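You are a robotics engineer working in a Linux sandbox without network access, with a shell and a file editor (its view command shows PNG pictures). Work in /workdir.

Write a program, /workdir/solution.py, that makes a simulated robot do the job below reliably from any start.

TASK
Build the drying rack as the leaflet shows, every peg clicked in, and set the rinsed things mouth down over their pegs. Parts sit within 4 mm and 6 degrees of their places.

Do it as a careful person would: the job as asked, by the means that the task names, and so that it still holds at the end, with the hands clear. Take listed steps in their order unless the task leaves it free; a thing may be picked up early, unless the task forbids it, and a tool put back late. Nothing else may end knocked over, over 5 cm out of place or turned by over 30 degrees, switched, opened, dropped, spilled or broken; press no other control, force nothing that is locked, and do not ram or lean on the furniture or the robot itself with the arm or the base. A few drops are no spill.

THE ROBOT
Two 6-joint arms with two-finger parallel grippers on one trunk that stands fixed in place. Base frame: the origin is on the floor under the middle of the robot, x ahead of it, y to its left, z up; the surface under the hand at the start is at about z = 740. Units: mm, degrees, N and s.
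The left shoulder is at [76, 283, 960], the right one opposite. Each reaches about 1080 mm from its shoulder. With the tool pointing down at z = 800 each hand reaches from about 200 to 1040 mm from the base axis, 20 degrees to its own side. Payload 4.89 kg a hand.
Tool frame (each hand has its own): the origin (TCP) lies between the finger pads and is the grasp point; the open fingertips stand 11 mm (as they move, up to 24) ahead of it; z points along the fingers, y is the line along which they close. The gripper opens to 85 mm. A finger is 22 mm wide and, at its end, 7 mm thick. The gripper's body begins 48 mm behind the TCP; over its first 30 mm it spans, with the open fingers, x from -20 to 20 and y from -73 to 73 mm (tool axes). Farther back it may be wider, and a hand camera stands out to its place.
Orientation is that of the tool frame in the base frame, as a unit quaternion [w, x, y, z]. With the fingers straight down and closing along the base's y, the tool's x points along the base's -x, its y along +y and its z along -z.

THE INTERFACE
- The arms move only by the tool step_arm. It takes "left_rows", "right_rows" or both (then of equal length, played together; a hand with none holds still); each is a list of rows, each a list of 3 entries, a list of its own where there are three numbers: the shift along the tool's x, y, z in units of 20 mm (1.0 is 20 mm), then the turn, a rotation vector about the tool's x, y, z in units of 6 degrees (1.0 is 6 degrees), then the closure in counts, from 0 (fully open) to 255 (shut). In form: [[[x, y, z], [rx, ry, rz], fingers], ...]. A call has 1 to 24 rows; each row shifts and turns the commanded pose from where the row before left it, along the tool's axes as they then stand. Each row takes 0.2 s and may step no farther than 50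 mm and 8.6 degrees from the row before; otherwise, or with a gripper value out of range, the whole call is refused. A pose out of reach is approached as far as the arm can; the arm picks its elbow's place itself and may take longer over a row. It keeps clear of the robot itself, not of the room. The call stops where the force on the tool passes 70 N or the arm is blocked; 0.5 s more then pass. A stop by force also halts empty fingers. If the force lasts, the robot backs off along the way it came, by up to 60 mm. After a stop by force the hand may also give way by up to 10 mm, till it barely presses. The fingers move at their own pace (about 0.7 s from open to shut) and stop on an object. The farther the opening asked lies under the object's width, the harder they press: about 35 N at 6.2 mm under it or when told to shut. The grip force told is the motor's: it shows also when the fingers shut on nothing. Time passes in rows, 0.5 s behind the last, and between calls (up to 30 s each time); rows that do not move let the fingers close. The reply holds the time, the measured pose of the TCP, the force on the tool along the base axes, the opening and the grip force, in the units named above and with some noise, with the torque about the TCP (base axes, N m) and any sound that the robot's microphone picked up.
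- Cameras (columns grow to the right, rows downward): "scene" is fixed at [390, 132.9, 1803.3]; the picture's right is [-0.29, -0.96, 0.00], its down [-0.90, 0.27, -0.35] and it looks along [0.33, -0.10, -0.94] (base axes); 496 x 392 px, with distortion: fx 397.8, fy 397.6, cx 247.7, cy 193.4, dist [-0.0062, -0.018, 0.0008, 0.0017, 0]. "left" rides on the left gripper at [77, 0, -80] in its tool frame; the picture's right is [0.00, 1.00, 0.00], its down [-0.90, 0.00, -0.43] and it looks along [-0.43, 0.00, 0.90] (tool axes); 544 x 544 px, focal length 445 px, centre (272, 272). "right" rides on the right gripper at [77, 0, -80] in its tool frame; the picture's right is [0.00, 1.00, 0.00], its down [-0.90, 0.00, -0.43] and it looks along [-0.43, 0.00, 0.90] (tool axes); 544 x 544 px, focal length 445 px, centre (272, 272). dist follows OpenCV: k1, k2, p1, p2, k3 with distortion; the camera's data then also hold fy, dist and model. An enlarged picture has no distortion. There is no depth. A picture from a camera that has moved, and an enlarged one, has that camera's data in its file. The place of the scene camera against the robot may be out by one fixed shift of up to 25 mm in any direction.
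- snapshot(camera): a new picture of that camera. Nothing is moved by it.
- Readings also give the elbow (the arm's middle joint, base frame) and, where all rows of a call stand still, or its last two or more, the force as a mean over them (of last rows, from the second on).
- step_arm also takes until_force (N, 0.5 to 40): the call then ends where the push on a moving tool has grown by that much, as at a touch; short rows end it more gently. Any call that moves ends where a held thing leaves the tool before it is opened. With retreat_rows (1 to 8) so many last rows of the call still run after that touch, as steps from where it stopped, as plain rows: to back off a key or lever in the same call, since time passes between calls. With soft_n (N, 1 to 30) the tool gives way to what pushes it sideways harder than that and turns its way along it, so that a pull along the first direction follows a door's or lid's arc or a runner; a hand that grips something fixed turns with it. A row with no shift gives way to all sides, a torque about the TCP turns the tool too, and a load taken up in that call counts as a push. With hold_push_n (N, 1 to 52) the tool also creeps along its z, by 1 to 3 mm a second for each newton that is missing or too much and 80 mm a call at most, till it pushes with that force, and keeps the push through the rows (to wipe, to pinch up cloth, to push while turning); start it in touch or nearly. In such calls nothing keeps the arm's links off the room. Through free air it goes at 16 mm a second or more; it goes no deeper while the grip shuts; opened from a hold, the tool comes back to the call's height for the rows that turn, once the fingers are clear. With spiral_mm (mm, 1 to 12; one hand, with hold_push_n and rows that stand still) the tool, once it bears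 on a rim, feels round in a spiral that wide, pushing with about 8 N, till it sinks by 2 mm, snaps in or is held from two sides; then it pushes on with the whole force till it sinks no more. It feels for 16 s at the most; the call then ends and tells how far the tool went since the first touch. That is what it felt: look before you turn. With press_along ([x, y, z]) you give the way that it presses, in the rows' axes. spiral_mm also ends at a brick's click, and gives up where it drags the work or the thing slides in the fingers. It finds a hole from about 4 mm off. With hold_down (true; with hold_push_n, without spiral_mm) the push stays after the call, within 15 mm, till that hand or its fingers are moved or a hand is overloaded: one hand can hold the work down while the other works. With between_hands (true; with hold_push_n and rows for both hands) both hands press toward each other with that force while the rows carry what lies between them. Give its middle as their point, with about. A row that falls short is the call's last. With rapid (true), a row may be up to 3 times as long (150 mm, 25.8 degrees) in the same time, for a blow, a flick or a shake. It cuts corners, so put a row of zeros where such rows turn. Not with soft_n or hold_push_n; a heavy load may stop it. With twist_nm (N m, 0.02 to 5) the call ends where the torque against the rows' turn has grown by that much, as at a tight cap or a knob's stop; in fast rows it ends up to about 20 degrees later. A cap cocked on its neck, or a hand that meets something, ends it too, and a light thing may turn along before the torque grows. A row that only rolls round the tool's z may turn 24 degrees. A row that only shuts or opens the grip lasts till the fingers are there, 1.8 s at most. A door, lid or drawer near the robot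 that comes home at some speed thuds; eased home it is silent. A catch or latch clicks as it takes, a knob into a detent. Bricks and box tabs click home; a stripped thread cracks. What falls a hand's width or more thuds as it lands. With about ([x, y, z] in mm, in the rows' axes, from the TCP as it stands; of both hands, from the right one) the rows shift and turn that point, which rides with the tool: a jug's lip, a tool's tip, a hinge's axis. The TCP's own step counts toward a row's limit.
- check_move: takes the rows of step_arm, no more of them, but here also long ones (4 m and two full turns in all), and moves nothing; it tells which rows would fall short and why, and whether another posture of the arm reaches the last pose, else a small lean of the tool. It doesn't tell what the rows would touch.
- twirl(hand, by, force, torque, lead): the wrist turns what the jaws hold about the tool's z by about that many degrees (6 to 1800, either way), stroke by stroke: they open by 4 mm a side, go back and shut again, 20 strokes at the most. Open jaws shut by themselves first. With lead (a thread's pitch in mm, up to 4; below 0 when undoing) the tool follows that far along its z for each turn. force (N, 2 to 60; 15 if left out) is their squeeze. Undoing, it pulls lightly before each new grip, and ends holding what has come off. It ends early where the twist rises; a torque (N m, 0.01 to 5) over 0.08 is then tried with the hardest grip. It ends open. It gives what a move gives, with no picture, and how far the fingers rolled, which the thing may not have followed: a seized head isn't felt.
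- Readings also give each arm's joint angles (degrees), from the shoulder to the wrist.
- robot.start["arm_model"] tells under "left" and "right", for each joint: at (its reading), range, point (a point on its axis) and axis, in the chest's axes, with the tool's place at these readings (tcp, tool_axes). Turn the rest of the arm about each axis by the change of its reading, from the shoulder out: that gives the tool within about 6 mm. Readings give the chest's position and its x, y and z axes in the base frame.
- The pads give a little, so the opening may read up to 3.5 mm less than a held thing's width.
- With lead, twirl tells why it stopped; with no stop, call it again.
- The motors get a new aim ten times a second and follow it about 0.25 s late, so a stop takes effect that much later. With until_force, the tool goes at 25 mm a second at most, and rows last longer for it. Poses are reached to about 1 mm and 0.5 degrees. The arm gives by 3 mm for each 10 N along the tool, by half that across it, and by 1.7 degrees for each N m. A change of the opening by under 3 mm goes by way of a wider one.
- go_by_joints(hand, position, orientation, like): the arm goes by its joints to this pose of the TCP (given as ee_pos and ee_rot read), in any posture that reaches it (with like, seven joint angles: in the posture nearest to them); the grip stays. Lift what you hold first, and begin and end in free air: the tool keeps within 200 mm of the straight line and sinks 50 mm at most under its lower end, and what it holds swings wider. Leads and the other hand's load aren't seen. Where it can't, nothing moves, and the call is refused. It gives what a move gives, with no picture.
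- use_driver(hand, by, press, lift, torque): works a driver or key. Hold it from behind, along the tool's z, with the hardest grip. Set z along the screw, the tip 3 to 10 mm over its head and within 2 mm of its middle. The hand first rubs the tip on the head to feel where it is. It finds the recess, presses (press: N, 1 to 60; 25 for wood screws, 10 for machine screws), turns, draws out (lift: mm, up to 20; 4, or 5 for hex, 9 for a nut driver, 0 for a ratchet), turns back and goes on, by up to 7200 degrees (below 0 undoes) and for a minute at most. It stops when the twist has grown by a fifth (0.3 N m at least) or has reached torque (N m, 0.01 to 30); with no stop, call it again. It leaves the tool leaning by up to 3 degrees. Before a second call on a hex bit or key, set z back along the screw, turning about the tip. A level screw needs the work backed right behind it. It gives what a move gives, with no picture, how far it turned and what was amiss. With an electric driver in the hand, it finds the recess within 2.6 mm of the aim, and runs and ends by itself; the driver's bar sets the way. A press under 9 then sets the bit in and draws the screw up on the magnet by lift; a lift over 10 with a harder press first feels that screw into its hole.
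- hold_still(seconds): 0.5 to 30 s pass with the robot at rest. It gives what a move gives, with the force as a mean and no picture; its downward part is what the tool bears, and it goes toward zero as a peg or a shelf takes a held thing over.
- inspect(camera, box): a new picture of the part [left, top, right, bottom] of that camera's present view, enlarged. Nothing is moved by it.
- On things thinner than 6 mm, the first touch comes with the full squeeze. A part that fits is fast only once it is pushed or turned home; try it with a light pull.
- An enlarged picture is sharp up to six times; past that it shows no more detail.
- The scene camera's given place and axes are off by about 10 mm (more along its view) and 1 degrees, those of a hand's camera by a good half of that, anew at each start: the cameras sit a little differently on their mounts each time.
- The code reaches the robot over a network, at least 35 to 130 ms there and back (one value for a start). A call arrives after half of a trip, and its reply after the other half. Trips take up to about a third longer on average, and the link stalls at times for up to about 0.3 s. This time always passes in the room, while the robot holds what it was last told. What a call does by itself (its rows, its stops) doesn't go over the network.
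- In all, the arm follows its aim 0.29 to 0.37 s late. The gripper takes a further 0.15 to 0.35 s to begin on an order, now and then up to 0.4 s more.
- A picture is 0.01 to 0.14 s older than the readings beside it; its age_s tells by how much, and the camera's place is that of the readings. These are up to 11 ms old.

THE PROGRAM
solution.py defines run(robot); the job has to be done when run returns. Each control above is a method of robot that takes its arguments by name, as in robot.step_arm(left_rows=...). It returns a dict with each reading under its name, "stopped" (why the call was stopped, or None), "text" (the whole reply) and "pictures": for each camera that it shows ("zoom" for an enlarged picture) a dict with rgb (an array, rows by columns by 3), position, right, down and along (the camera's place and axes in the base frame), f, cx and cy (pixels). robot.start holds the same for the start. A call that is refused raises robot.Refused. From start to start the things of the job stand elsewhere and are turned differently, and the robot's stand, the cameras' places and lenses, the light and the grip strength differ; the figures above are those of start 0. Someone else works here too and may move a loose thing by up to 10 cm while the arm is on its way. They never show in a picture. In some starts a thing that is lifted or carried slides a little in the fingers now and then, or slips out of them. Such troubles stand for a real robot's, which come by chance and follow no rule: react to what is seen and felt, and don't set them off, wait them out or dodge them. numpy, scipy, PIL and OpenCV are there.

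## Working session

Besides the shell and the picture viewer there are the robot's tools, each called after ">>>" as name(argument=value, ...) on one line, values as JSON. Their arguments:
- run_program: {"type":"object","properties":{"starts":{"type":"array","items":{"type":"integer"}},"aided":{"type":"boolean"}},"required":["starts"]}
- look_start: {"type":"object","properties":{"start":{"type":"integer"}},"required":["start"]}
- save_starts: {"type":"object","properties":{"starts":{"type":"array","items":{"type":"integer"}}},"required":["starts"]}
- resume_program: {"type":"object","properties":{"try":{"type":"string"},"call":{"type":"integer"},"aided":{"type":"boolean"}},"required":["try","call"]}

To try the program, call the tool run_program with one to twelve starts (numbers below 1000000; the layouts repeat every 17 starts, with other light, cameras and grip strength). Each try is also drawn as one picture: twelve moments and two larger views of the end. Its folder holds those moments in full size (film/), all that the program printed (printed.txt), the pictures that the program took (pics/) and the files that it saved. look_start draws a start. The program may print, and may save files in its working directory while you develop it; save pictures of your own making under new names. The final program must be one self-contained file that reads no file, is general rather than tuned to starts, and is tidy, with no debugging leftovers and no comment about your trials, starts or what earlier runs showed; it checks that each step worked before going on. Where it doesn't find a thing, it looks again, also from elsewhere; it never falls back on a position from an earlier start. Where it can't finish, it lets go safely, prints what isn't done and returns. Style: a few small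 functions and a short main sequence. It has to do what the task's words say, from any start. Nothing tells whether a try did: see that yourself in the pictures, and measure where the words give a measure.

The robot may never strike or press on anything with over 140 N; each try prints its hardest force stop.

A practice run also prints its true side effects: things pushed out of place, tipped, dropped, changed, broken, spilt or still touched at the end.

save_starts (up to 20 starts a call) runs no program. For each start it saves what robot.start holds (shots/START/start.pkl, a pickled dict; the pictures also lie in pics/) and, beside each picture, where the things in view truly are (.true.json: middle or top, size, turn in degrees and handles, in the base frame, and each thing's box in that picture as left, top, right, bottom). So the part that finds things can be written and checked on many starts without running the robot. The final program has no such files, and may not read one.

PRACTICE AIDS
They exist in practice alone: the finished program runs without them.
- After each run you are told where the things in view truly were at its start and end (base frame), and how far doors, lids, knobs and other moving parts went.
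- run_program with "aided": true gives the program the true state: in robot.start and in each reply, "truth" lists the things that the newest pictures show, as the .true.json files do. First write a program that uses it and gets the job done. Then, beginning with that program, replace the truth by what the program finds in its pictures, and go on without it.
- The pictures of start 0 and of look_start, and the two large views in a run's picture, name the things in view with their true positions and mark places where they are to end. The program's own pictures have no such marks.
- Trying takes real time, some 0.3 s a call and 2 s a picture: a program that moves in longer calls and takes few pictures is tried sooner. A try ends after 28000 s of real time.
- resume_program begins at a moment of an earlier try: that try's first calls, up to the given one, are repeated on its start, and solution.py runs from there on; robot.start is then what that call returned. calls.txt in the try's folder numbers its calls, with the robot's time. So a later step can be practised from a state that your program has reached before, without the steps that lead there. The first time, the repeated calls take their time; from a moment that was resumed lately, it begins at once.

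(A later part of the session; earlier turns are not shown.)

```bash
cd /workdir; cat dev/p2.py
```

```text
# ---------------------------------------------------------------- shapes and how they are fitted to pictures

RANDOM = np.random.default_rng(0)
DOUBT = 0.15


def circle(centre, radius, step=3.0):
    """Points on a level circle, each with the piece of the line that it stands for."""
    n = max(6, int(2 * np.pi * radius / step))
    out = np.array([[np.cos(a), np.sin(a), 0] for a in np.arange(n) * 2 * np.pi / n])
    return np.hstack([centre + radius * out, np.cross(Z, out) * 2 * np.pi * radius / n])


def stroke(a, b, step):
    """The same for a straight line."""
    a, b = np.array(a, float), np.array(b, float)
    n = max(1, round(np.linalg.norm(b - a) / step))
    return np.array([[*(a + (b - a) * (i + 0.5) / n), *((b - a) / n)] for i in range(n)])


def rectangle(centre, half_x, half_y, step=8.0):
    corners = np.add(centre, [(-half_x, -half_y, 0), (half_x, -half_y, 0), (half_x, half_y, 0), (-half_x, half_y, 0)])
    return np.vstack([stroke(a, b, step) for a, b in zip(corners, np.roll(corners, 1, axis=0))])


def grid(low, high, step):
    return np.mgrid[low[0]:high[0] + 0.01:step, low[1]:high[1] + 0.01:step].reshape(2, -1).T


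def slab(centre, half_x, half_y):
    return np.pad(grid((-half_x, -half_y), (half_x, half_y), 1.0), ((0, 0), (0, 1))) + centre


def tray_skin(half_x, half_y, rim):
    points = slab(4 * Z, half_x, half_y)
    points[(abs(points[:, 0]) > half_x - 4.5) | (abs(points[:, 1]) > half_y - 4.5), 2] = rim
    return points


class Shape:
    """A fixture: the edges that show in a picture, and points on its upper side."""

    colour = None

    def __init__(self, edges, skin):
        self.edges, self.skin = np.pad(np.vstack(edges), ((0, 0), (0, 1))).T.astype(np.float32), np.vstack(skin)

    def outline(self, eyes):
        """The edges as seen from each of these places, and the turn that brings them into the shape's own axes."""
        return self.edges[None], np.eye(3)


class Kind:
    """A round thing. Its profile of (height, radius) runs from the foot, the end that goes down onto the deck.

    Its own z runs from its middle to its head. rests are the tilts at which it stays put, the likeliest first, and leans
    those at which it may be propped up. plain is its usual score in a close picture, colour its hue and least saturation
    (None for clear things), and rings are further lines round it. The fingers are told to close to `squeeze` under its width.
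    """

    def __init__(self, name, profile, rests, plain, colour=None, leans=(), rings=(), squeeze=11):
        self.name, self.rests, self.tilts, self.plain, self.colour = name, rests, rests + leans, plain, colour
        self.length, self.squeeze = profile[-1][0], squeeze
        self.profile = np.array(profile) - [self.length / 2, 0]
        self.rings = np.vstack([circle((s - self.length / 2) * Z, r, 2.5) for s, r in [*profile, *rings]])
        line = np.vstack([stroke(a, b, 1.2)[:, :2] for a, b in pairwise([self.profile[0] * [1, 0], *self.profile, self.profile[-1] * [1, 0]])])
        self.skin = np.vstack([circle(s * Z, r, 1.2)[:, :3] for s, r in line])
        looks = [self.seen_from(turn(Y, tilt) @ Z * 280) for tilt in range(0, 181, 2)]
        most = max(map(len, looks))
        self.looks = np.float32([np.pad(look, ((0, most - len(look)), (0, 0))).T for look in looks])

    def radius(self, heights):
        return np.interp(heights, *self.profile.T, left=-1, right=-1)

    def blocks(self, points, sight, reach):
        """Whether the lines of sight through these points meet the thing within this range."""
        x, y, z = (points + sight * np.arange(*reach, 0.7)[:, None, None]).T
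        return np.any(np.hypot(x, y) < self.radius(z) - 0.2, axis=1)

    def seen_from(self, eye):
        """The edges that show from this place in the xz plane, each with its side against the background, if any."""
        s, r, rise, flare = np.vstack([stroke(a, b, 2.5) for a, b in pairwise(self.profile) if b[0] > a[0]]).T
        c = (r + flare / rise * (eye[2] - s)) / max(eye[0], 1e-3)
        n = np.sqrt(np.clip(1 - c * c, 0, 1))
        sides = np.column_stack([r * c, r * n, s, flare * c, flare * n, rise])[n > 0]
        edges = np.vstack([self.rings, sides, sides * [1, -1, 1, 1, -1, 1]])
        if self.colour:
            edges = edges[~self.blocks(edges[:, :3], unit(eye - edges[:, :3]), (0.7, 70))]
        points, sight = edges[:, :3], unit(eye - edges[:, :3])
        across = np.cross(sight, edges[:, 3:])
        left, right = (self.blocks(points + side * unit(across), sight, (-70, 70)) for side in (0.9, -0.9))
        overlap = np.exp(-(distances(sight, sight) * 280 / 1.5) ** 2) * (unit(across) @ unit(across).T) ** 2
        steps = edges[:, 3:] / np.maximum(1, overlap @ np.linalg.norm(across, axis=1) / 2.7)[:, None]
        return np.column_stack([points, steps, 1.0 * left - right])

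    def outline(self, eyes):
        tilts = np.degrees(np.arccos(unit(eyes)[:, 2]))
        return self.looks[np.rint(tilts / 2).astype(int)], turn(np.degrees(np.arctan2(eyes[:, 1:2], eyes[:, :1])) * Z)

    def depth(self, axis):
        """How far it reaches below its middle."""
        return np.max(self.profile @ [-axis[2], np.hypot(axis[0], axis[1])])


TALL_PEG = Kind("tall peg", [(0, 4), (8, 4), (8, 11), (12, 11), (12, 6.3), (54, 6.3), (59, 4.3), (62, 1.5)],
                (0, 95), 110, (220, 0.5), leans=(35, 66))
SHORT_PEG = Kind("short peg", [(0, 4), (8, 4), (8, 7.5), (11, 7.5), (11, 6.3), (24, 6.3), (29, 4.3), (32, 1.5)],
                 (0, 95), 48, (24, 0.55), leans=(35, 66))
FUNNEL = Kind("funnel", [(0, 25.5), (4, 25.5), (34, 6), (56, 5)], (0, 110), 160, (47, 0.55))
POT = Kind("pot", [(0, 16), (36, 16)], (180, 0, 90), 120, (344, 0.24), rings=[(0, 14)])
CUP = Kind("cup", [(0, 20.5), (42, 16)], (180, 0, 96), 125, rings=[(40.5, 15.3)], squeeze=6.5)
BOTTLE = Kind("bottle", [(0, 9), (13.5, 9), (15, 10.5), (25.5, 17), (79.5, 17)], (180, 0, 90), 175,
              rings=[(0, 7.3), (40.5, 17), (52.5, 17)])


SLOPE = np.array([0, 0.5, 0.866])
LEAFLET = Shape([stroke((x, 0, 3), (x, 0, 3) + 280 * SLOPE, 20) for x in (-210, -201, -101, 0, 101, 201, 210)]
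                + [stroke((-210, 0, 3) + up * SLOPE, (210, 0, 3) + up * SLOPE, 20) for up in (0, 7, 140)],
                [(x, y, min(4 + 1.732 * y, 265)) for x, y in grid((-210, 0), (210, 195), 1.0)])
DECK = Shape([rectangle(0 * Z, 123, 73)] + [rectangle(slot, 1.5, 13, 4) for slot in SLOTS],
             [slab(0 * Z, 123, 73), slab(FIN, 22, 4), slab(-4 * Z, 129, 79)])
PLAIN_TRAY = Shape([rectangle(11 * Z, 114, 129, 16)], [tray_skin(114, 129, 12)])
BAR_TRAY = Shape([rectangle(11 * Z, 139, 129, 16), rectangle((0, 90, 18), 131, 18, 16)],
                 [tray_skin(139, 129, 12), slab((0, 90, 18), 131, 18)])


def stain(view, colour):
    """How much each pixel has of this colour, from 0 to 1."""
    hue, saturation, value = cv2.split(cv2.cvtColor(view.rgb, cv2.COLOR_RGB2HSV))
    off = abs((hue - colour[0] + 180) % 360 - 180)
    return np.clip((14 - off) / 4, 0, 1) * np.clip(saturation / colour[1] * 1.6 - 0.6, 0, 1) * np.clip(value / 12 - 1, 0, 1)


def packed(field):
    return np.uint8(np.clip(field * 64 + 128.5, 0, 255))


def unpacked(field):
    return np.float32(field) / 64 - 2


@lru_cache(maxsize=100)
def edge_field(view, colour, shrink):
    """For each pixel, in bytes: the strength and doubled direction of the edge near it, then the slope of the colour's patch."""
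    if shrink > 1:
        return packed(cv2.GaussianBlur(unpacked(edge_field(view, colour, shrink // 2)), (0, 0), 1.7)[::2, ::2] * 1.75)
    if colour:
        patch = cv2.GaussianBlur(stain(view, colour), (0, 0), 1)
        edges = unpacked(edge_field(view, None, 1)) * cv2.dilate(patch, np.ones((5, 5)))[..., None]
        return packed(np.dstack([edges * 0.5, *(2 * slope for slope in np.gradient(patch))]))
    gx, gy = (cv2.Scharr(np.sqrt(view.rgb + 8), -1, *order, scale=1 / 32) for order in ((1, 0), (0, 1)))
    energy = (gx * gx + gy * gy).sum(axis=2)
    field = np.dstack([(gy * gy - gx * gx).sum(axis=2), -2 * (gx * gy).sum(axis=2)])
    nearby = cv2.dilate(energy, np.ones((5, 5))) + 5 * np.median(energy) + 1e-4
    return packed(cv2.GaussianBlur(field / nearby[..., None], (0, 0), 1) * 1.6)


def explained(shape, view, positions, rotations, blur):
    """For each of many poses, the length of the shape's outline that lies on edges in the picture, less some of the rest."""
    outline, spin = shape.outline(np.einsum("ni,nij->nj", view.pose[0] - positions, rotations))
    axes = np.float32(view.pose[1].T @ rotations @ spin)
    x, y, depth = (axes @ outline[:, :3] + np.float32((positions - view.pose[0]) @ view.pose[1])[..., None]).transpose(1, 0, 2)
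    dx, dy, dz = (axes @ outline[:, 3:6]).transpose(1, 0, 2)
    x, y = x / np.maximum(depth, 1), y / np.maximum(depth, 1)
    dx, dy = dx - x * dz, dy - y * dz
    shrink = 2 ** round(np.log2(np.clip(blur * view.scale(positions.mean(axis=0)), 1, 32)))
    f, cx, cy = np.float32([view.f, *view.centre]) / shrink
    found = unpacked(cv2.remap(edge_field(view, shape.colour, shrink), x * f + cx, y * f + cy, cv2.INTER_LINEAR, borderValue=[128] * 4))
    length = np.sqrt(dx * dx + dy * dy) + 1e-6
    score = (found[..., 0] * (dx * dx - dy * dy) + found[..., 1] * 2 * dx * dy) / length - DOUBT * length
    if shape.colour:
        score += outline[:, 6] * (found[..., 3] * dy - found[..., 2] * dx)
    return score.sum(axis=1)


def refine(shape, views, pose, spread, blurs=(1.8, 0.9, 0.45, 0.25)):
    """Searches round a pose, by steps of about this spread along and about its own axes, for the best fit."""
    mean, scatter = np.zeros(6), np.eye(6)
    for blur in np.repeat(blurs, 8):
        trials = mean + RANDOM.standard_normal((200, 6)) @ scatter
        steps = trials * spread
        positions, rotations = place(pose, steps[:, :3]), pose[1] @ turn(steps[:, 3:])
        scores = sum(explained(shape, view, positions, rotations, blur) for view in views)
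        best = trials[np.argsort(scores)[-40:]] - mean
        mean, scatter = mean + best.mean(axis=0), np.linalg.cholesky(0.6 * best.T @ best / 40 + 0.4 * scatter.T @ scatter).T
    return nudged(pose, mean * spread)


def support(shape, views, positions, rotation, blur):
    """The length of outline found for each of these places, in the two pictures that show the most of it."""
    scores = np.zeros((len(views) + 2, len(positions)))
    for view, row in zip(views, scores):
        shown = np.flatnonzero(view.shows(positions))
        for part in np.array_split(shown, len(shown) // 500 + 1) if len(shown) else ():
            row[part] = explained(shape, view, positions[part], np.tile(rotation, (len(part), 1, 1)), blur)
    second, first = np.sort(scores, axis=0)[-2:]
    return 0.3 * first + 0.7 * second


@dataclass(eq=False)
class Thing:
    kind: Kind
    pose: tuple

    @property
    def axis(self):
        return self.pose[1][:, 2]

    @property
    def skin(self):
        return place(self.pose, self.kind.skin)

    @property
    def bottom(self):
        return self.pose[0][2] - self.kind.depth(self.axis)

    def covers(self, point, view):
        """Whether the point lies behind, in or before the thing in this picture."""
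        eye, point = place(inverse(self.pose), [view.pose[0], point])
        return self.kind.blocks(point, unit(eye - point), (-120, 120))[0]

    def rated(self, views):
        """How well the pictures bear the thing out; about 1 for close ones."""
        return support(self.kind, views, self.pose[0][None], self.pose[1], 0.5)[0] / self.kind.plain


def measure(kind, views, pose):
    """Fits a thing that is near this pose. An upright one is taken to stand plumb unless it clearly leans."""
    views = [view for view in views if view.shows(pose[0])]
    thing = Thing(kind, refine(kind, views, pose, np.array([2, 2, 2, 7, 7, 0])) if views else pose)
    if views and abs(thing.axis[2]) > 0.96:
        guess = thing.pose[0], aligned(pose[1], Z * np.sign(thing.axis[2]))
        plumb = Thing(kind, refine(kind, views, guess, np.array([1, 1, 1, 0, 0, 0]), (0.45, 0.25)))
        return plumb if 1.08 * plumb.rated(views) > thing.rated(views) else thing
    return thing


def likely_spots(kind, views, spots):
    """Those of the spots where two pictures show the thing's colour or, for glass, any edges."""
    return spots[sum(view.sample(signs(view, kind.colour), spots) for view in views) >= 2]


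@lru_cache(maxsize=24)
def signs(view, colour):
    if colour:
        return stain(view, colour) > 0.5
    return cv2.GaussianBlur(np.linalg.norm(unpacked(edge_field(view, None, 1)), axis=2), (0, 0), view.f / 40) > 0.11


def find(kind, views, area, count, tilts, step):
    """The best matches for a kind of thing, resting at one of these tilts at one of the spots (x, y) of an area."""
    guesses = []
    for tilt, floor in product(tilts, (2, 11, 19)):
        height = TABLE + floor + kind.depth(turn(Y, tilt) @ Z)
        spots = likely_spots(kind, views, np.column_stack([area, np.full(len(area), height)]))
        for heading in range(0, 360, 20) if tilt % 180 else [0]:
            rotation = frame(turn(Z, heading) @ turn(Y, tilt) @ Z)
            scores = support(kind, views, spots, rotation, step / 2)
            guesses += [(scores[i], spots[i], rotation) for i in np.argsort(-scores)[:60]]
    chosen = []
    for _, spot, rotation in sorted(guesses, key=lambda guess: -guess[0]):
        near = [other for other in chosen if gap_xy(spot, other[0]) < kind.length / 3]
        if len(near) < 3 and len(chosen) < 3 * count + 3 and all(angle(rotation[:, 2], other[1][:, 2]) > 50 for other in near):
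            chosen.append((spot, rotation))
    things = [measure(kind, views, pose) for pose in chosen]
    return sorted((thing for thing in things if -5 < thing.bottom - TABLE < 28), key=lambda thing: -thing.rated(views))


def inventory(views, area, wanted, known):
    """The loose things in the pictures: of each kind at most as many as wanted, and none that a known thing explains."""
    found = []
    for kind, count in wanted.items():
        for tilts in [kind.tilts] if kind.colour else [kind.tilts[:1], kind.tilts[1:]]:
            missing = count - sum(thing.kind is kind for thing in found)
            for thing in find(kind, views, area, count + len(known) // 3, tilts, 4) if missing else ():
                clear = [view for view in views if not any(other.covers(thing.pose[0], view) for other in known + found)]
                if missing and thing.rated(clear) > 0.25:
                    found.append(thing)
                    missing -= 1
    return found


def locate(shape, views, area, headings, z=TABLE):
    """The pose of a fixture that stands level in this area."""
    spots, guesses = np.column_stack([area, np.full(len(area), z)]), []
    if not len(area):
        raise Trouble("a tray does not show")
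    for rotation in turn(Z, np.array(headings)[:, None]):
        scores = np.zeros(len(spots))
        for view in views:
            near = np.flatnonzero(np.linalg.norm(spots - view.on_level(view.centre, TABLE), axis=1) < 330)
            if len(near):
                scores[near] += explained(shape, view, spots[near], np.tile(rotation, (len(near), 1, 1)), 6).clip(0)
        guesses.append((scores.max(), spots[scores.argmax()], rotation))
    fits = [refine(shape, views, guess[1:], np.array([4, 4, 0, 0, 0, 2]), (4, 2, 0.5))
            for guess in sorted(guesses, key=lambda guess: -guess[0])[:4]]
    return max(fits, key=lambda fit: sum(explained(shape, view, fit[0][None], fit[1][None], 1)[0].clip(0) for view in views))


def dark_spots(views, area):
    """The spots of the area where most pictures show something dark on the table."""
    spots = np.column_stack([area, np.full(len(area), TABLE)])
    return area[sum(view.sample(np.sign(0.55 * np.percentile(view.gray, 90) - cv2.blur(view.gray, (91, 91))), spots) for view in views) > 0]


def spot_drip_tray(view):
    """The pose of the largest teal patch, and whether it has the drip tray's size. None if there is no large one."""
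    teal = cv2.morphologyEx(np.uint8(stain(view, (180, 0.25)) > 0.5), cv2.MORPH_OPEN, np.ones((7, 7)))
    pixels = max(blobs(teal, 6000), key=len, default=None)
    if pixels is None:
        return None
    middle, size, degrees = cv2.minAreaRect(np.float32(view.on_level(pixels, TABLE + 15)[:, :2]))
    pose = np.array([*middle, TABLE]), turn(Z, degrees + 90 * (size[0] < size[1]))
    return pose, np.allclose(sorted(size), (157, 257), atol=4.5)
```

```bash
cd /workdir; cat dev/p3.py
```

```text
# ---------------------------------------------------------------- room for the hands

def block(x, y, z, step):
    """Points on the faces of a box in the tool's frame, and on its mirror image."""
    axes = [np.linspace(low, high, int((high - low) / step) + 2) for low, high in (x, y, z)]
    points = np.stack(np.meshgrid(*axes), axis=-1).reshape(-1, 3)
    points = points[np.any((points == points.min(axis=0)) | (points == points.max(axis=0)), axis=1)]
    return np.vstack([points, points * [1, -1, 1]])


@lru_cache
def hand(width, gap):
    """Points round the hand as it comes in along its z with this opening and closes to this width."""
    tip = tip_reach(width)
    return np.vstack([block((-11, 11), (width / 2, gap / 2 + 7.5), (tip - 19, tip + 0.8), 3),
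                      block((-13.5, 13.5), (width / 2, gap / 2 + 22), (tip - 35, tip - 18), 5),
                      block((-20, 20), (0, gap / 2 + 36), (-45, tip - 34), 7),
                      block((-22, 22), (0, 75), (-130, -38), 10), block((-40, 40), (0, 44), (-150, -60), 12),
                      block((56, 98), (0, 21), (-170, -55), 12), block((-64, -38), (0, 20), (-170, -85), 12),
                      block((-48, 48), (0, 48), (-240, -150), 16)])


JOINT_BALL = np.vstack([circle(-z * Z, r, 25)[:, :3] for z, r in ((0, 62), (40, 55), (65, 25))])


class Ground:
    """The heights of all that stands on the table, with each thing widened by a series of margins."""

    CORNER, SIZE, WIDENINGS, CLEAR = np.array([150, -850]), (1050, 1650), (0, 1, 1, 2, 4, 6), 7

    def __init__(self, skins):
        points, heights = np.vstack(skins), np.full(self.SIZE, TABLE, np.float32)
        np.maximum.at(heights, self.cells(points), points[:, 2])
        heights = cv2.morphologyEx(heights, cv2.MORPH_CLOSE, np.ones((3, 3)))
        self.maps = [cv2.erode(heights, cv2.getStructuringElement(cv2.MORPH_CROSS, (3, 3))) - 2]
        for radius in self.WIDENINGS:
            heights = cv2.dilate(heights, cv2.getStructuringElement(cv2.MORPH_ELLIPSE, (2 * radius + 1,) * 2))
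            self.maps.append(heights)

    def cells(self, points):
        return tuple(np.clip(np.rint(points[:, :2] - self.CORNER).astype(int), 0, np.subtract(self.SIZE, 1)).T)

    def height(self, points):
        return self.maps[2][self.cells(points)]

    def room(self, points):
        """How many of the margins the points keep: 0 if they hit something, 1 if they may brush it, up to CLEAR."""
        cells = self.cells(points)
        return next((i for i, heights in enumerate(self.maps) if np.any(heights[cells] > points[:, 2])), len(self.maps))

    def room_for(self, arm, poses, shape):
        """The least room for the hand and the wrist at these poses; 0 if one is out of reach."""
        postures = [arm.posture(pose) for pose in poses]
        if min(margin for _, margin, _ in postures) < 0:
            return 0
        balls = [joint + JOINT_BALL for _, _, joints in postures for joint in joints]
        return self.room(np.vstack([place(pose, shape) for pose in poses] + balls))


# ---------------------------------------------------------------- grips

@dataclass(frozen=True, eq=False)
class Grip:
    """The tool's pose in a thing's frame, the thing's width there, and how far this grip falls behind the best."""
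    pose: tuple
    width: float
    cost: float


def across(kind, width, slants, heights, bites):
    """Grips across the axis. The tool slants away from the head; its tips go `bite` past the axis at `height` over the foot."""
    for slant, (i, height), (j, bite) in product(slants, enumerate(heights), enumerate(bites)):
        rotation = turn(Y, slant) @ DOWN
        position = (height - kind.length / 2) * Z + rotation[:, 2] * (bite - tip_reach(width))
        yield Grip((position, rotation), width, abs((slant + 45) % 90 - 45) / 4 + i + 4 * j)


def askew(kind, width, heights, bites):
    """Grips from the side, for which the bite counts from the corner of the pads."""
    for slant in (90, -90, 75, -75, 105, -105, 60, -60, 120, -120):
        cos, sin = abs(turn(Z, slant)[0, :2])
        yield from across(kind, width, [slant], heights, (np.array(bites) - 11 * cos) / sin)


def endwise(kind):
    """Grips from end to end, if need be with the edge or the corner of the pads."""
    for offset, bite, dip, skew in product((0, 4, -4, 7, -7, 9, -9), (4.5, 3, 1.5), (0, 5, -5), (0, 8, -8)):
        rotation = turn(X, 90) @ DOWN @ turn((dip, 0, skew))
        head = np.array([offset, kind.length / 2, tip_reach(kind.length) - bite])
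        foot = head - kind.length * rotation[2]
        inside = min(11 - abs(offset), bite, 12.5 - abs(foot[0]), tip_reach(kind.length) + 1.5 - foot[2])
        if inside > 1:
            yield Grip((kind.length / 2 * Z - rotation @ head, rotation), kind.length, 34 - 5 * inside + (abs(dip) + abs(skew)) / 4)


SIDEWAYS = 90, -90
SETTING = {TALL_PEG: [*across(TALL_PEG, 12.5, (0, 15, -15, 30, -30), [50], [11])],
           SHORT_PEG: [*across(SHORT_PEG, 12.5, (0, 15, -15, 28, -28), [23], [8.5])],
           FUNNEL: [*across(FUNNEL, 11.5, (0, 15, -15), [47], [10])],
           POT: [*across(POT, 32, [0], [27], [11])],
           CUP: [*across(CUP, 37, [0], [30], [11])],
           BOTTLE: [*across(BOTTLE, 33.5, (0, 15, -15, 30, -30), [69], [11])]}
PASSING = {TALL_PEG: [*across(TALL_PEG, 12.5, SIDEWAYS, [24.5], (7, 4.5))],
           SHORT_PEG: [*across(SHORT_PEG, 8, SIDEWAYS, [-4.7], (4.5, 3))],
           FUNNEL: [*across(FUNNEL, 51, SIDEWAYS, [-4], (12, 6))],
           POT: [*across(POT, 32, (180, 165, -165), [6], [11]), *across(POT, 32, SIDEWAYS, [1], [11])],
           CUP: [*across(CUP, 41, (180, 165, -165), [7], [11]), *across(CUP, 41, SIDEWAYS, [3], [12])],
           BOTTLE: [*across(BOTTLE, 33.5, (180, 165, -165), [30], [11]), *across(BOTTLE, 33.5, SIDEWAYS, [38], (12, 6))]}
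SHIFTING = {TALL_PEG: [*askew(TALL_PEG, 12.5, (38, 28, 47, 55), (7, 4.5, 3)), *endwise(TALL_PEG)],
            SHORT_PEG: [*askew(SHORT_PEG, 14, (22, 14, 28), (4.5, 2.5)), *endwise(SHORT_PEG)],
            FUNNEL: [*askew(FUNNEL, 11.5, [48], (5, 3))],
            POT: [*askew(POT, 32, [18], (10, 5)), *endwise(POT)],
            CUP: [*askew(CUP, 39, [18], (10, 5)), *endwise(CUP)],
            BOTTLE: [*askew(BOTTLE, 33.5, (50, 40, 66), (10, 5))]}


# ---------------------------------------------------------------- planning

HOVER, LIFT = 80, 125
ROOM_WORTH = (-np.inf, -75, -55, -25, -8, 0, 5, 8)
SLACKS = ((18, 0), (10, 4), (5, 10))


@dataclass
class Stance:
    """A pose in which an arm grips or lets go, with the opening to use."""
    worth: float = -np.inf
    arm: Arm = None
    pose: tuple = None
    grip: Grip = None
    gap: float = None


def best(stances):
    return max(stances, key=lambda stance: stance.worth, default=Stance())


def stance_at(arm, ground, pose, grip):
    tilt = angle(pose[1][:, 2], -Z)
    if tilt > 55:
        return Stance()
    wrist, margin, _ = arm.posture(pose)
    margin = min(margin, arm.posture(backed(pose, HOVER))[1], arm.posture(shifted(pose, LIFT * Z))[1])
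    if margin < 3:
        return Stance()
    worth = 0.4 * min(margin, 25) - 0.25 * tilt - 0.02 * abs(wrist[3]) - 0.01 * max(0, -arm.side * pose[0][1]) - grip.cost
    return best(Stance(worth - cost + ROOM_WORTH[ground.room_for(arm, [pose], hand(grip.width, grip.width + slack))],
                       arm, pose, grip, grip.width + slack) for slack, cost in SLACKS)


def best_stance(arm, ground, pose, grips, step=10):
    """The best way for the arm to hold a round thing at this pose."""
    pose = pose[0], frame(pose[1][:, 2])
    return best(stance_at(arm, ground, chain(rolled(pose, roll), grip.pose), grip) for grip in grips for roll in range(0, 360, step))


def plan(arms, ground, thing, goal):
    """How to pick the thing up, and how to set it at its goal. The second is None if it must be shifted first."""
    routes = []
    for arm, other in (arms, arms[::-1]):
        setting = {grip: best_stance(arm, ground, goal, [grip]) for grip in SETTING[thing.kind]}
        routes += [(best_stance(arm, ground, thing.pose, [grip]), put, 0) for grip, put in setting.items()]
        routes += [(best_stance(other, ground, thing.pose, PASSING[thing.kind]), best(setting.values()), 12)]
    pick, put, cost = max(routes, key=lambda route: route[0].worth + route[1].worth - route[2])
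    if pick.worth < -15 or put.worth == -np.inf:
        grips = SETTING[thing.kind] + PASSING[thing.kind] + SHIFTING[thing.kind]
        shift = best(best_stance(arm, ground, thing.pose, grips, 5) for arm in arms)
        if shift.worth > pick.worth + 15 or put.worth == -np.inf:
            pick, put = shift, None
    if pick.worth == -np.inf:
        raise Trouble(f"there is no room to grip the {thing.kind.name}")
    return pick, put


def plan_meeting(giver, taker, ground, grip):
    """The thing's pose for the handover, and how far round it from the giver the taker grips."""
    giving = inverse(giver.held.pose)
    rolls = (90, 270) if giving[1][2, 2] > 0.7 else (0,) if giving[0][0] > 0 else (180,)
    options = []
    for x, y, z, bearing, tilt in product((460, 560, 660), (-120, 0, 120), (900, 1000), range(-60, 61, 20), (45, 65, 85)):
        axis = turn(Z, 90 * taker.side + bearing) @ turn(Y, tilt) @ Z
        for spin in range(0, 360, 45):
            pose = rolled((np.array([x, y, z], float), frame(axis)), spin)
            wrist, margin, joints = giver.posture(chain(pose, giving))
            for roll in rolls if margin > 8 else ():
                near, far = (taker.posture(backed(chain(rolled(pose, roll), grip.pose), back)) for back in (0, HOVER))
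                if distances(joints, near[2]).min() > 300:
                    worth = min(margin, near[1], far[1], 30) - 0.02 * (abs(wrist[3]) + abs(near[0][3])) - 0.05 * z
                    options.append((worth, pose, roll))
    for _, pose, roll in sorted(options, key=lambda option: -option[0]):
        grasps = {giver: chain(pose, giving), taker: chain(rolled(pose, roll), grip.pose)}
        if all(ground.room_for(arm, [shifted(backed(grasp, back), -25 * Z) for back in (0, HOVER)], hand(0, OPEN)) == Ground.CLEAR
               for arm, grasp in grasps.items()):
            return pose, roll
    raise Trouble("there is no room to pass the thing from hand to hand")


def plan_views(arm, ground, target):
    """Two poses, well apart, from which the arm's camera sees the target close up."""
    options = []
    for distance, yaw, lean, swing in product((235, 290), range(-90, 91, 30), (0, -20, 20), (0, -20, 20)):
        pose = arm.viewpoint(target, distance, yaw, lean, swing)
        sight = place(pose, CAMERA[0]) - target
        ray = target + np.linspace(0.1, 1, 60)[:, None] * sight
        if place(pose, hand(0, OPEN))[:, 2].min() > TABLE + 108 and ground.room_for(arm, [shifted(pose, -10 * Z)], hand(0, OPEN)) == Ground.CLEAR:
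            cost = distance / 10 + abs(yaw) / 15 + (abs(lean) + abs(swing)) / 8 + 8 * (Ground.CLEAR - ground.room(ray))
            options.append((cost + max(0, 10 - arm.posture(pose)[1]), sight, pose))
    if len(options) < 2:
        raise Trouble("there is no room for a close look")
    pair = min(combinations(options, 2), key=lambda pair: pair[0][0] + pair[1][0] - min(angle(pair[0][1], pair[1][1]), 45))
    return sorted((pose for _, _, pose in pair), key=lambda pose: np.linalg.norm(pose[1] - arm.pose[1]))


def plan_way(arm, ground, goal):
    """Waypoints that take the hand up, over all that stands on the table, and down to the goal."""
    shape = np.vstack([hand(0, OPEN)[::2]] + ([arm.held.skin[::10]] if arm.held else []))
    ways = []
    for level, limit in ((120, 2000), (170, 2000), (120, 650), (240, 560)):
        up, down = (shifted(pose, max(0, TABLE + level - place(pose, shape)[:, 2].min()) * Z) for pose in (arm.pose, goal))
        way = [up] + [shifted(pose, (limit - pose[0][0]) * X) for pose in (up, down) if pose[0][0] > limit] + [down]
        poses = arm.path(way, 20)
        ways.append((ground.room_for(arm, [shifted(pose, -10 * Z) for pose in poses], shape), way))
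    room, way = max(ways, key=lambda way: way[0])
    if room < 2:
        raise Trouble("there is no free way for the arm")
    return way + [goal]


def plan_rest(arm, ground):
    """A pose in which the arm can leave what it holds on a free patch of the table."""
    kind = arm.held.kind
    spots = np.pad(grid((420, -300), (620, 300), 20), ((0, 0), (0, 1)))
    rings = np.vstack([circle(0 * Z, radius, 6)[:, :3] for radius in range(5, 110, 5)])
    free = [np.linalg.norm(rings[ground.height(spot + rings) > TABLE], axis=1).min(initial=110) for spot in spots]
    spot = spots[np.argmax(free - 0.03 * abs(spots[:, 1] - 100 * arm.side))]
    grip, stances = Grip(inverse(arm.held.pose), float(arm.read("finger_gap")) // 1, 0), []
    for tilt, bearing in product(kind.rests, range(0, 360, 45)):
        axis = turn(Z, bearing) @ turn(Y, tilt) @ Z
        stances.append(best_stance(arm, ground, (spot + (TABLE + 3 + kind.depth(axis)) * Z, frame(axis)), [grip]))
    if best(stances).worth == -np.inf:
        raise Trouble(f"there is no room to put the {kind.name} down")
    return best(stances)
```

```bash
cd /workdir; cat dev/p4.py
```

```text
# ---------------------------------------------------------------- the table as it is known

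JOBS = [*product([TALL_PEG], range(4)), *product([SHORT_PEG], range(4, 7)), *product([BOTTLE], range(4)), (CUP, 4), (FUNNEL, 5), (POT, 6)]
PEGS = (TALL_PEG, SHORT_PEG)
FOOT_OVER_DECK = {TALL_PEG: -8, SHORT_PEG: -8, BOTTLE: 4, CUP: 0, FUNNEL: 0, POT: 0}
WAY_IN = {TALL_PEG: 8, SHORT_PEG: 8, BOTTLE: 50, CUP: 24, FUNNEL: 24, POT: 24}


class Bench:
    """The arms, the fixtures with their poses, the loose things and the jobs (kind, hole) that are done."""

    def __init__(self, robot):
        self.arms = Arm(robot, "left"), Arm(robot, "right")
        self.deck, self.deck_home, self.fixtures, self.loose, self.done = None, None, {}, [], []

    def other(self, arm):
        return self.arms[arm is self.arms[0]]

    def nearest_arm(self, point):
        return self.arms[int(point[1] < -60)]

    def goal(self, job):
        kind, hole = job
        return chain(self.deck, (HOLES[hole] + (FOOT_OVER_DECK[kind] + kind.length / 2) * Z, np.eye(3)))

    def racked(self):
        return [Thing(job[0], self.goal(job)) for job in self.done]

    def ground(self, without=None):
        skins = [place(pose, shape.skin) for shape, pose in {**self.fixtures, DECK: self.deck}.items()]
        return Ground(skins + [thing.skin for thing in self.loose + self.racked() if thing is not without])

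    def travel(self, arm, goal):
        arm.go(*plan_way(arm, self.ground(), goal))

    def park(self, arm):
        goal = np.array([430, 540 * arm.side, 1050.0]), DOWN
        if np.linalg.norm(arm.pose[0] - goal[0]) > 10:
            arm.gap = arm.gap if arm.held else OPEN
            rise = shifted(arm.pose, max(0, 930 - arm.pose[0][2]) * Z)
            arm.go(*plan_way(arm, self.ground(), goal) if self.fixtures else (rise, goal))

    def use(self, arm):
        """Makes way for this arm."""
        self.park(self.other(arm))
        return arm


def look_down(arm, x, y):
    """A picture from high up near this place, never from quite the same spot twice."""
    arm.gap = OPEN
    pose = np.array([x, y, 1060]) + RANDOM.uniform(-20, 20, 3) * [1, 1, 0], DOWN
    arm.move(pose, pose)
    return arm.look()


def sweep(bench):
    """Pictures of the whole table."""
    views = []
    for arm, lanes in zip(bench.arms[::-1], ((-110, -270, -430, -590), (500, 330, 160, -10))):
        if bench.use(arm).pose[0][2] < 1030:
            bench.park(arm)
        views += [look_down(arm, x, y) for i, x in enumerate((400, 570, 740)) for y in lanes[::(-1) ** i]]
    return views


def survey(bench):
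    """Looks the whole table over and notes where everything is."""
    views = sweep(bench)
    bench.deck = locate(DECK, views, grid(bench.deck[0] - 120, bench.deck[0] + 120, 8), yaw_of(bench.deck) + np.arange(-40, 41, 4), DECK_TOP)
    dark = dark_spots(views, grid((400, -600), (950, 600), 10))
    bar_tray = locate(BAR_TRAY, views, dark, range(0, 360, 5))
    bench.fixtures = {BAR_TRAY: bar_tray,
                      PLAIN_TRAY: locate(PLAIN_TRAY, views, dark[np.linalg.norm(dark - bar_tray[0][:2], axis=1) > 230], range(0, 180, 5)),
                      LEAFLET: locate(LEAFLET, views, grid((600, -500), (1050, 500), 12), range(-114, -65, 4))}
    area = grid((290, -700), (1060, 620), 4)
    across_leaflet, behind_leaflet, _ = place(inverse(bench.fixtures[LEAFLET]), np.pad(area, ((0, 0), (0, 1)))).T
    wanted = {kind: sum(job[0] is kind and job not in bench.done for job in JOBS) for kind in (*PEGS, FUNNEL, POT, BOTTLE, CUP)}
    bench.loose = inventory(views, area[(abs(across_leaflet) > 210) | (behind_leaflet < 0)], wanted, bench.racked())
    for thing in [thing for thing in bench.loose if not thing.kind.colour and (thing.axis[2] > -0.99 or thing.rated(views) < 0.33)]:
        with suppress(Trouble):
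            examine(bench, thing)


def close_views(bench, arm, point):
    views = []
    for pose in plan_views(bench.use(arm), bench.ground(), point):
        arm.gap = OPEN
        bench.travel(arm, pose)
        views.append(arm.look(point, 60))
    return views


def examine(bench, thing):
    """Measures a loose thing from close up and returns the pictures. A thing that is not there is struck off."""
    kind, point = thing.kind, thing.pose[0]
    views = close_views(bench, bench.nearest_arm(point), point)
    others = [other for other in bench.loose + bench.racked() if other is not thing]
    for found in find(kind, views, grid(point - 18, point + 18, 3), 1, kind.tilts, 3):
        if found.rated(views) > 0.5 and all(np.linalg.norm(found.pose[0] - other.pose[0]) > 10 for other in others if other.kind is kind):
            thing.pose = found.pose
            return views
    bench.loose.remove(thing)
    raise Trouble(f"the {kind.name} is not where it was seen")


# ---------------------------------------------------------------- the deck into the drip tray

CALIBRATION_VIEWS = ((250, -70, 30, 25, 70, -30), (300, -70, -15, 0, -70, -30), (250, -35, -15, -25, -70, 70),
                     (300, 35, -15, 25, -70, 70), (250, 70, -15, 25, 70, 70), (300, 70, 30, -25, 0, 70))


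def sight_deck(arm):
    for x, y in ((540, 280), (540, 60), (420, 420), (700, 420), (700, 200), (420, -100), (640, -100)):
        if deck := spot_deck(look_down(arm, x, y)):
            return deck
    raise Trouble("the deck does not show")


def walk_round_deck(arm, point):
    """Calibrates the arm's camera on the deck at this point, and returns the deck's pose."""
    views, arm.gap = [], OPEN
    for setting in CALIBRATION_VIEWS:
        pose = arm.viewpoint(point, *setting)
        if arm.posture(pose)[1] > 0 and not arm.move(pose, pose):
            views.append(arm.look())
    arm.go(shifted(arm.pose, (1040 - arm.pose[0][2]) * Z))
    return calibrate(arm, views)


def sight_drip_tray(arm):
    """The drip tray's pose, measured from above, or None if it does not show whole."""
    for x, y in ((500, -20), (420, -160), (620, -160), (440, 150)):
        found = spot_drip_tray(look_down(arm, x, y))
        for _ in range(2):
            found = found and spot_drip_tray(look_down(arm, *found[0][0][:2] + (-60, 40)))
            if found and found[1]:
                return found[0]
    return None


def carry_deck(arm, deck, goal):
    """Takes the deck by its fin and lowers it at the goal till it touches."""
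    grip = max((rolled((FIN + 6 * Z, DOWN), roll) for roll in (0, 180)),
               key=lambda grip: min(arm.posture(chain(pose, grip))[1] - 0.01 * abs(arm.posture(chain(pose, grip))[0][3]) for pose in (deck, goal)))
    grasp, seat, ends = chain(deck, grip), chain(goal, grip), ((-120, 0, 30), (120, 0, 30))
    arm.go(*[shifted(grasp, 170 * Z)] * 2)
    seen = spot_deck(arm.look(), deck[0][2])
    if not seen or gap_xy(seen[0], deck[0]) > 5:
        raise Trouble("the deck has been moved")
    arm.gap = 35
    arm.go(backed(grasp, 50))
    arm.go(backed(grasp, 8), until_force=10)
    arm.creep(grasp, ends, 0.7, until_force=6)
    close(arm, 8, 8)
    arm.go(shifted(grasp, 20 * Z), stride=8)
    arm.go(shifted(grasp, 100 * Z), shifted(seat, 100 * Z), shifted(seat, 30 * Z), stride=30)
    for height in (15, 8, -4):
        if arm.creep(shifted(seat, height * Z), ends, 0.7, until_force=5):
            break
    let_go(arm, 35)


def seat_deck(bench):
    left, right = bench.arms
    deck = walk_round_deck(bench.use(left), sight_deck(left)[0])
    bench.deck_home = bench.deck_home or deck
    tray = sight_drip_tray(left)
    if not tray:
        if gap_xy(deck[0], bench.deck_home[0]) > 30:
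            carry_deck(left, deck, bench.deck_home)
        raise Trouble("the drip tray does not show whole")
    goal = rolled(shifted(tray, (DECK_TOP - TABLE) * Z), 0 if tray[1][:, 1] @ (X + Y) > 0 else 180)
    carry_deck(left, deck, goal)
    deck = walk_round_deck(bench.use(right), goal[0])
    if abs(deck[0][2] - DECK_TOP) > 1.4 or angle(deck[1][:, 2], Z) > 0.9 or gap_xy(deck[0], goal[0]) > 6:
        raise Trouble("the deck does not sit in the tray")
    bench.deck = np.append(deck[0][:2], DECK_TOP), aligned(deck[1], Z)


def follow_deck(bench, view):
    """Keeps the deck's pose up to date: the rack may creep as parts go in."""
    if len(match_slots(view, bench.deck)[0]) < 3:
        raise Trouble("the rack is not where it was")
    bench.deck = refine(DECK, [view], bench.deck, np.array([1, 1, 0, 0, 0, 0.4]), (0.9, 0.45, 0.25))


# ---------------------------------------------------------------- handling things

def close(arm, width, squeeze):
    if abs(arm.fingers(max(0, width - squeeze)) - width) > 4.5 or not arm.grips:
        raise Trouble("the fingers did not close on the thing")


def let_go(arm, gap):
    arm.fingers(gap)
    arm.held = None
    arm.go(backed(arm.pose, 12), stride=6)
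    arm.go(backed(arm.pose, HOVER - 12), stride=25)


def take(arm, thing, grip):
    """Closes in from the hover on a thing whose pose has the roll of this grip."""
    grasp = chain(thing.pose, grip.pose)
    arm.go(backed(grasp, 8), until_force=8)
    arm.creep(grasp, until_force=5)
    arm.held = Thing(thing.kind, (place(inverse(arm.pose), thing.pose[0]) * [1, 0, 1], grip.pose[1].T))
    close(arm, grip.width, thing.kind.squeeze)


def pick(bench, thing, stance, views):
    """Takes a last look at the thing from just above it, and grips it."""
    arm = bench.use(stance.arm)
    arm.gap = stance.gap
    bench.travel(arm, backed(stance.pose, HOVER))
    view = arm.look(thing.pose[0], 50)
    seen = measure(thing.kind, views + [view], chain(stance.pose, inverse(stance.grip.pose)))
    bench.loose.remove(thing)
    if seen.rated([view, view]) < 0.3:
        raise Trouble(f"the {thing.kind.name} has been moved")
    take(arm, seen, stance.grip)
    return arm


def check_hold(arm, *watchers):
    """Sees that the thing is still in the hand, and measures where it has slid to."""
    kind, pose = arm.held.kind, chain(arm.pose, arm.held.pose)
    views = [watcher.look(pose[0], 50) for watcher in (arm, *watchers)]
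    views, spread = (views, (1.5, 0.7, 2, 1, 3, 0)) if watchers else (views * 2, (0, 0.7, 2, 1, 0, 0))
    fits = [Thing(kind, refine(kind, views, shifted(pose, -slide * Z), np.array(spread))) for slide in (0, 6)]
    seen = max(fits, key=lambda fit: fit.rated(views))
    if not arm.grips:
        raise Trouble(f"the {kind.name} has slipped out of the hand")
    if seen.rated(views) > 0.25:
        arm.held.pose = chain(inverse(arm.pose), seen.pose)


def hand_over(bench, giver, taker, grip):
    meeting, roll = plan_meeting(giver, taker, bench.ground(), grip)
    bench.travel(giver, chain(meeting, inverse(giver.held.pose)))
    taker.gap = grip.width + 20
    bench.travel(taker, backed(chain(rolled(meeting, roll), grip.pose), HOVER))
    check_hold(giver, taker)
    take(taker, Thing(giver.held.kind, rolled(chain(giver.pose, giver.held.pose), roll)), grip)
    let_go(giver, giver.read("finger_gap") + 20)
    check_hold(taker, giver)
    bench.park(giver)


def put_down(bench, arm):
    """Leaves what the arm holds on a free patch of the table."""
    stance = plan_rest(arm, bench.ground())
    bench.travel(bench.use(arm), shifted(stance.pose, 25 * Z))
    arm.creep(shifted(stance.pose, -6 * Z), until_force=2.5)
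    bench.loose.append(Thing(arm.held.kind, chain(arm.pose, arm.held.pose)))
    let_go(arm, stance.gap)


def press_peg(arm, seat):
    """Pushes the held peg down till it clicks, feeling round for the hole if it stands on the deck."""
    down = (-Z @ arm.pose[1]).tolist()
    for options in ({"hold_push_n": 16}, {"hold_push_n": 22, "spiral_mm": 3}, {"hold_push_n": 32}):
        arm.stay(10, press_along=down, **options)
        if "snap" in arm.reply["text"]:
            return
    if arm.pose[0][2] > seat[0][2] + 6:
        raise Trouble("the peg does not find its hole")


def lower_onto_peg(arm, seat, foot):
    if arm.creep(shifted(seat, -2 * Z), [foot], 1, until_force=3) and arm.pose[0][2] > seat[0][2] + 12:
        arm.stay(5, hold_push_n=5, spiral_mm=5, press_along=(-Z @ arm.pose[1]).tolist())
    if arm.pose[0][2] > seat[0][2] + 12:
        raise Trouble(f"the {arm.held.kind.name} does not go over its peg")


def set_on_rack(bench, arm, job, stance):
    kind = job[0]
    on_deck = chain(inverse(bench.deck), chain(stance.pose, inverse(stance.grip.pose)))
    bench.travel(arm, shifted(stance.pose, LIFT * Z))
    follow_deck(bench, arm.look())
    check_hold(arm)
    seat, foot = chain(chain(bench.deck, on_deck), inverse(arm.held.pose)), place(arm.held.pose, -kind.length / 2 * Z)
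    arm.go(shifted(seat, (WAY_IN[kind] + 12) * Z), stride=25)
    arm.creep(shifted(seat, (WAY_IN[kind] + 3) * Z), [foot], 0.4, until_force=4)
    press_peg(arm, seat) if kind in PEGS else lower_onto_peg(arm, seat, foot)
    let_go(arm, stance.gap)


def verify(bench, arm, job):
    """Looks whether the thing of a job sits in its place."""
    goal = bench.goal(job)
    views = close_views(bench, arm, goal[0])
    seen = measure(job[0], views, goal)
    if seen.rated(views) < 0.3 or np.linalg.norm(seen.pose[0] - goal[0]) > 3 or angle(seen.axis, Z) > 5:
        bench.done.remove(job)
        raise Trouble(f"the {job[0].name} does not sit in its place")


def install(bench, job):
    """Fetches a thing of the job's kind, turns it foot down and sets it in its place."""
    kind, goal = job[0], bench.goal(job)
    for _ in range(3):
        things = [thing for thing in bench.loose if thing.kind is kind]
        if not things:
            raise Trouble(f"no loose {kind.name} shows")
        thing = max(things, key=lambda thing: abs(thing.axis[2]) + (gap_xy(thing.pose[0], goal[0]) < 20) - thing.pose[0][0] / 1e4)
        views = examine(bench, thing)
        taking, setting = plan(bench.arms, bench.ground(without=thing), thing, goal)
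        arm = pick(bench, thing, taking, views)
        if kind in PEGS and gap_xy(thing.pose[0], goal[0]) < 3 and thing.bottom < DECK_TOP - 2:
            press_peg(arm, arm.pose)
            let_go(arm, taking.gap)
            break
        arm.go(shifted(arm.pose, 30 * Z), stride=10)
        if setting:
            if setting.arm is not arm:
                hand_over(bench, arm, setting.arm, setting.grip)
            set_on_rack(bench, arm := setting.arm, job, setting)
            break
        put_down(bench, arm)
    else:
        raise Trouble(f"the {kind.name} cannot be gripped so that it can be set")
    bench.done.append(job)
    verify(bench, arm, job)


def free_hands(bench):
    """Puts down what is still held, and takes both hands out of the way."""
    for arm in bench.arms:
        firm = arm.held and arm.grips
        if not firm or bench.other(arm).held:
            with suppress(Trouble):
                let_go(arm, min(OPEN, arm.read("finger_gap") + 14)) if arm.gap < OPEN else None
    for arm in bench.arms:
        if arm.held:
            put_down(bench, arm)
    for arm in bench.arms:
        bench.park(arm)


def persist(bench, step, *arguments, tries=4):
    """Does a step. After a trouble it frees the hands, looks at the table anew and tries again."""
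    for left in reversed(range(tries)):
        try:
            if left < tries - 1:
                free_hands(bench)
                if step is install:
                    survey(bench)
            return step(bench, *arguments)
        except Trouble as trouble:
            print(f"Trouble: {trouble}.")
            if not left:
                raise


def run(robot):
    bench = Bench(robot)
    try:
        persist(bench, seat_deck)
        persist(bench, survey)
        for job in JOBS:
            persist(bench, install, job)
    except (Trouble, robot.Refused) as trouble:
        missing = ["deck"] * (not bench.deck) + [job[0].name for job in JOBS if job not in bench.done]
        print(f"Gave up: {trouble}. Not done: {', '.join(missing)}.")
    with suppress(Trouble, robot.Refused):
        free_hands(bench)
```

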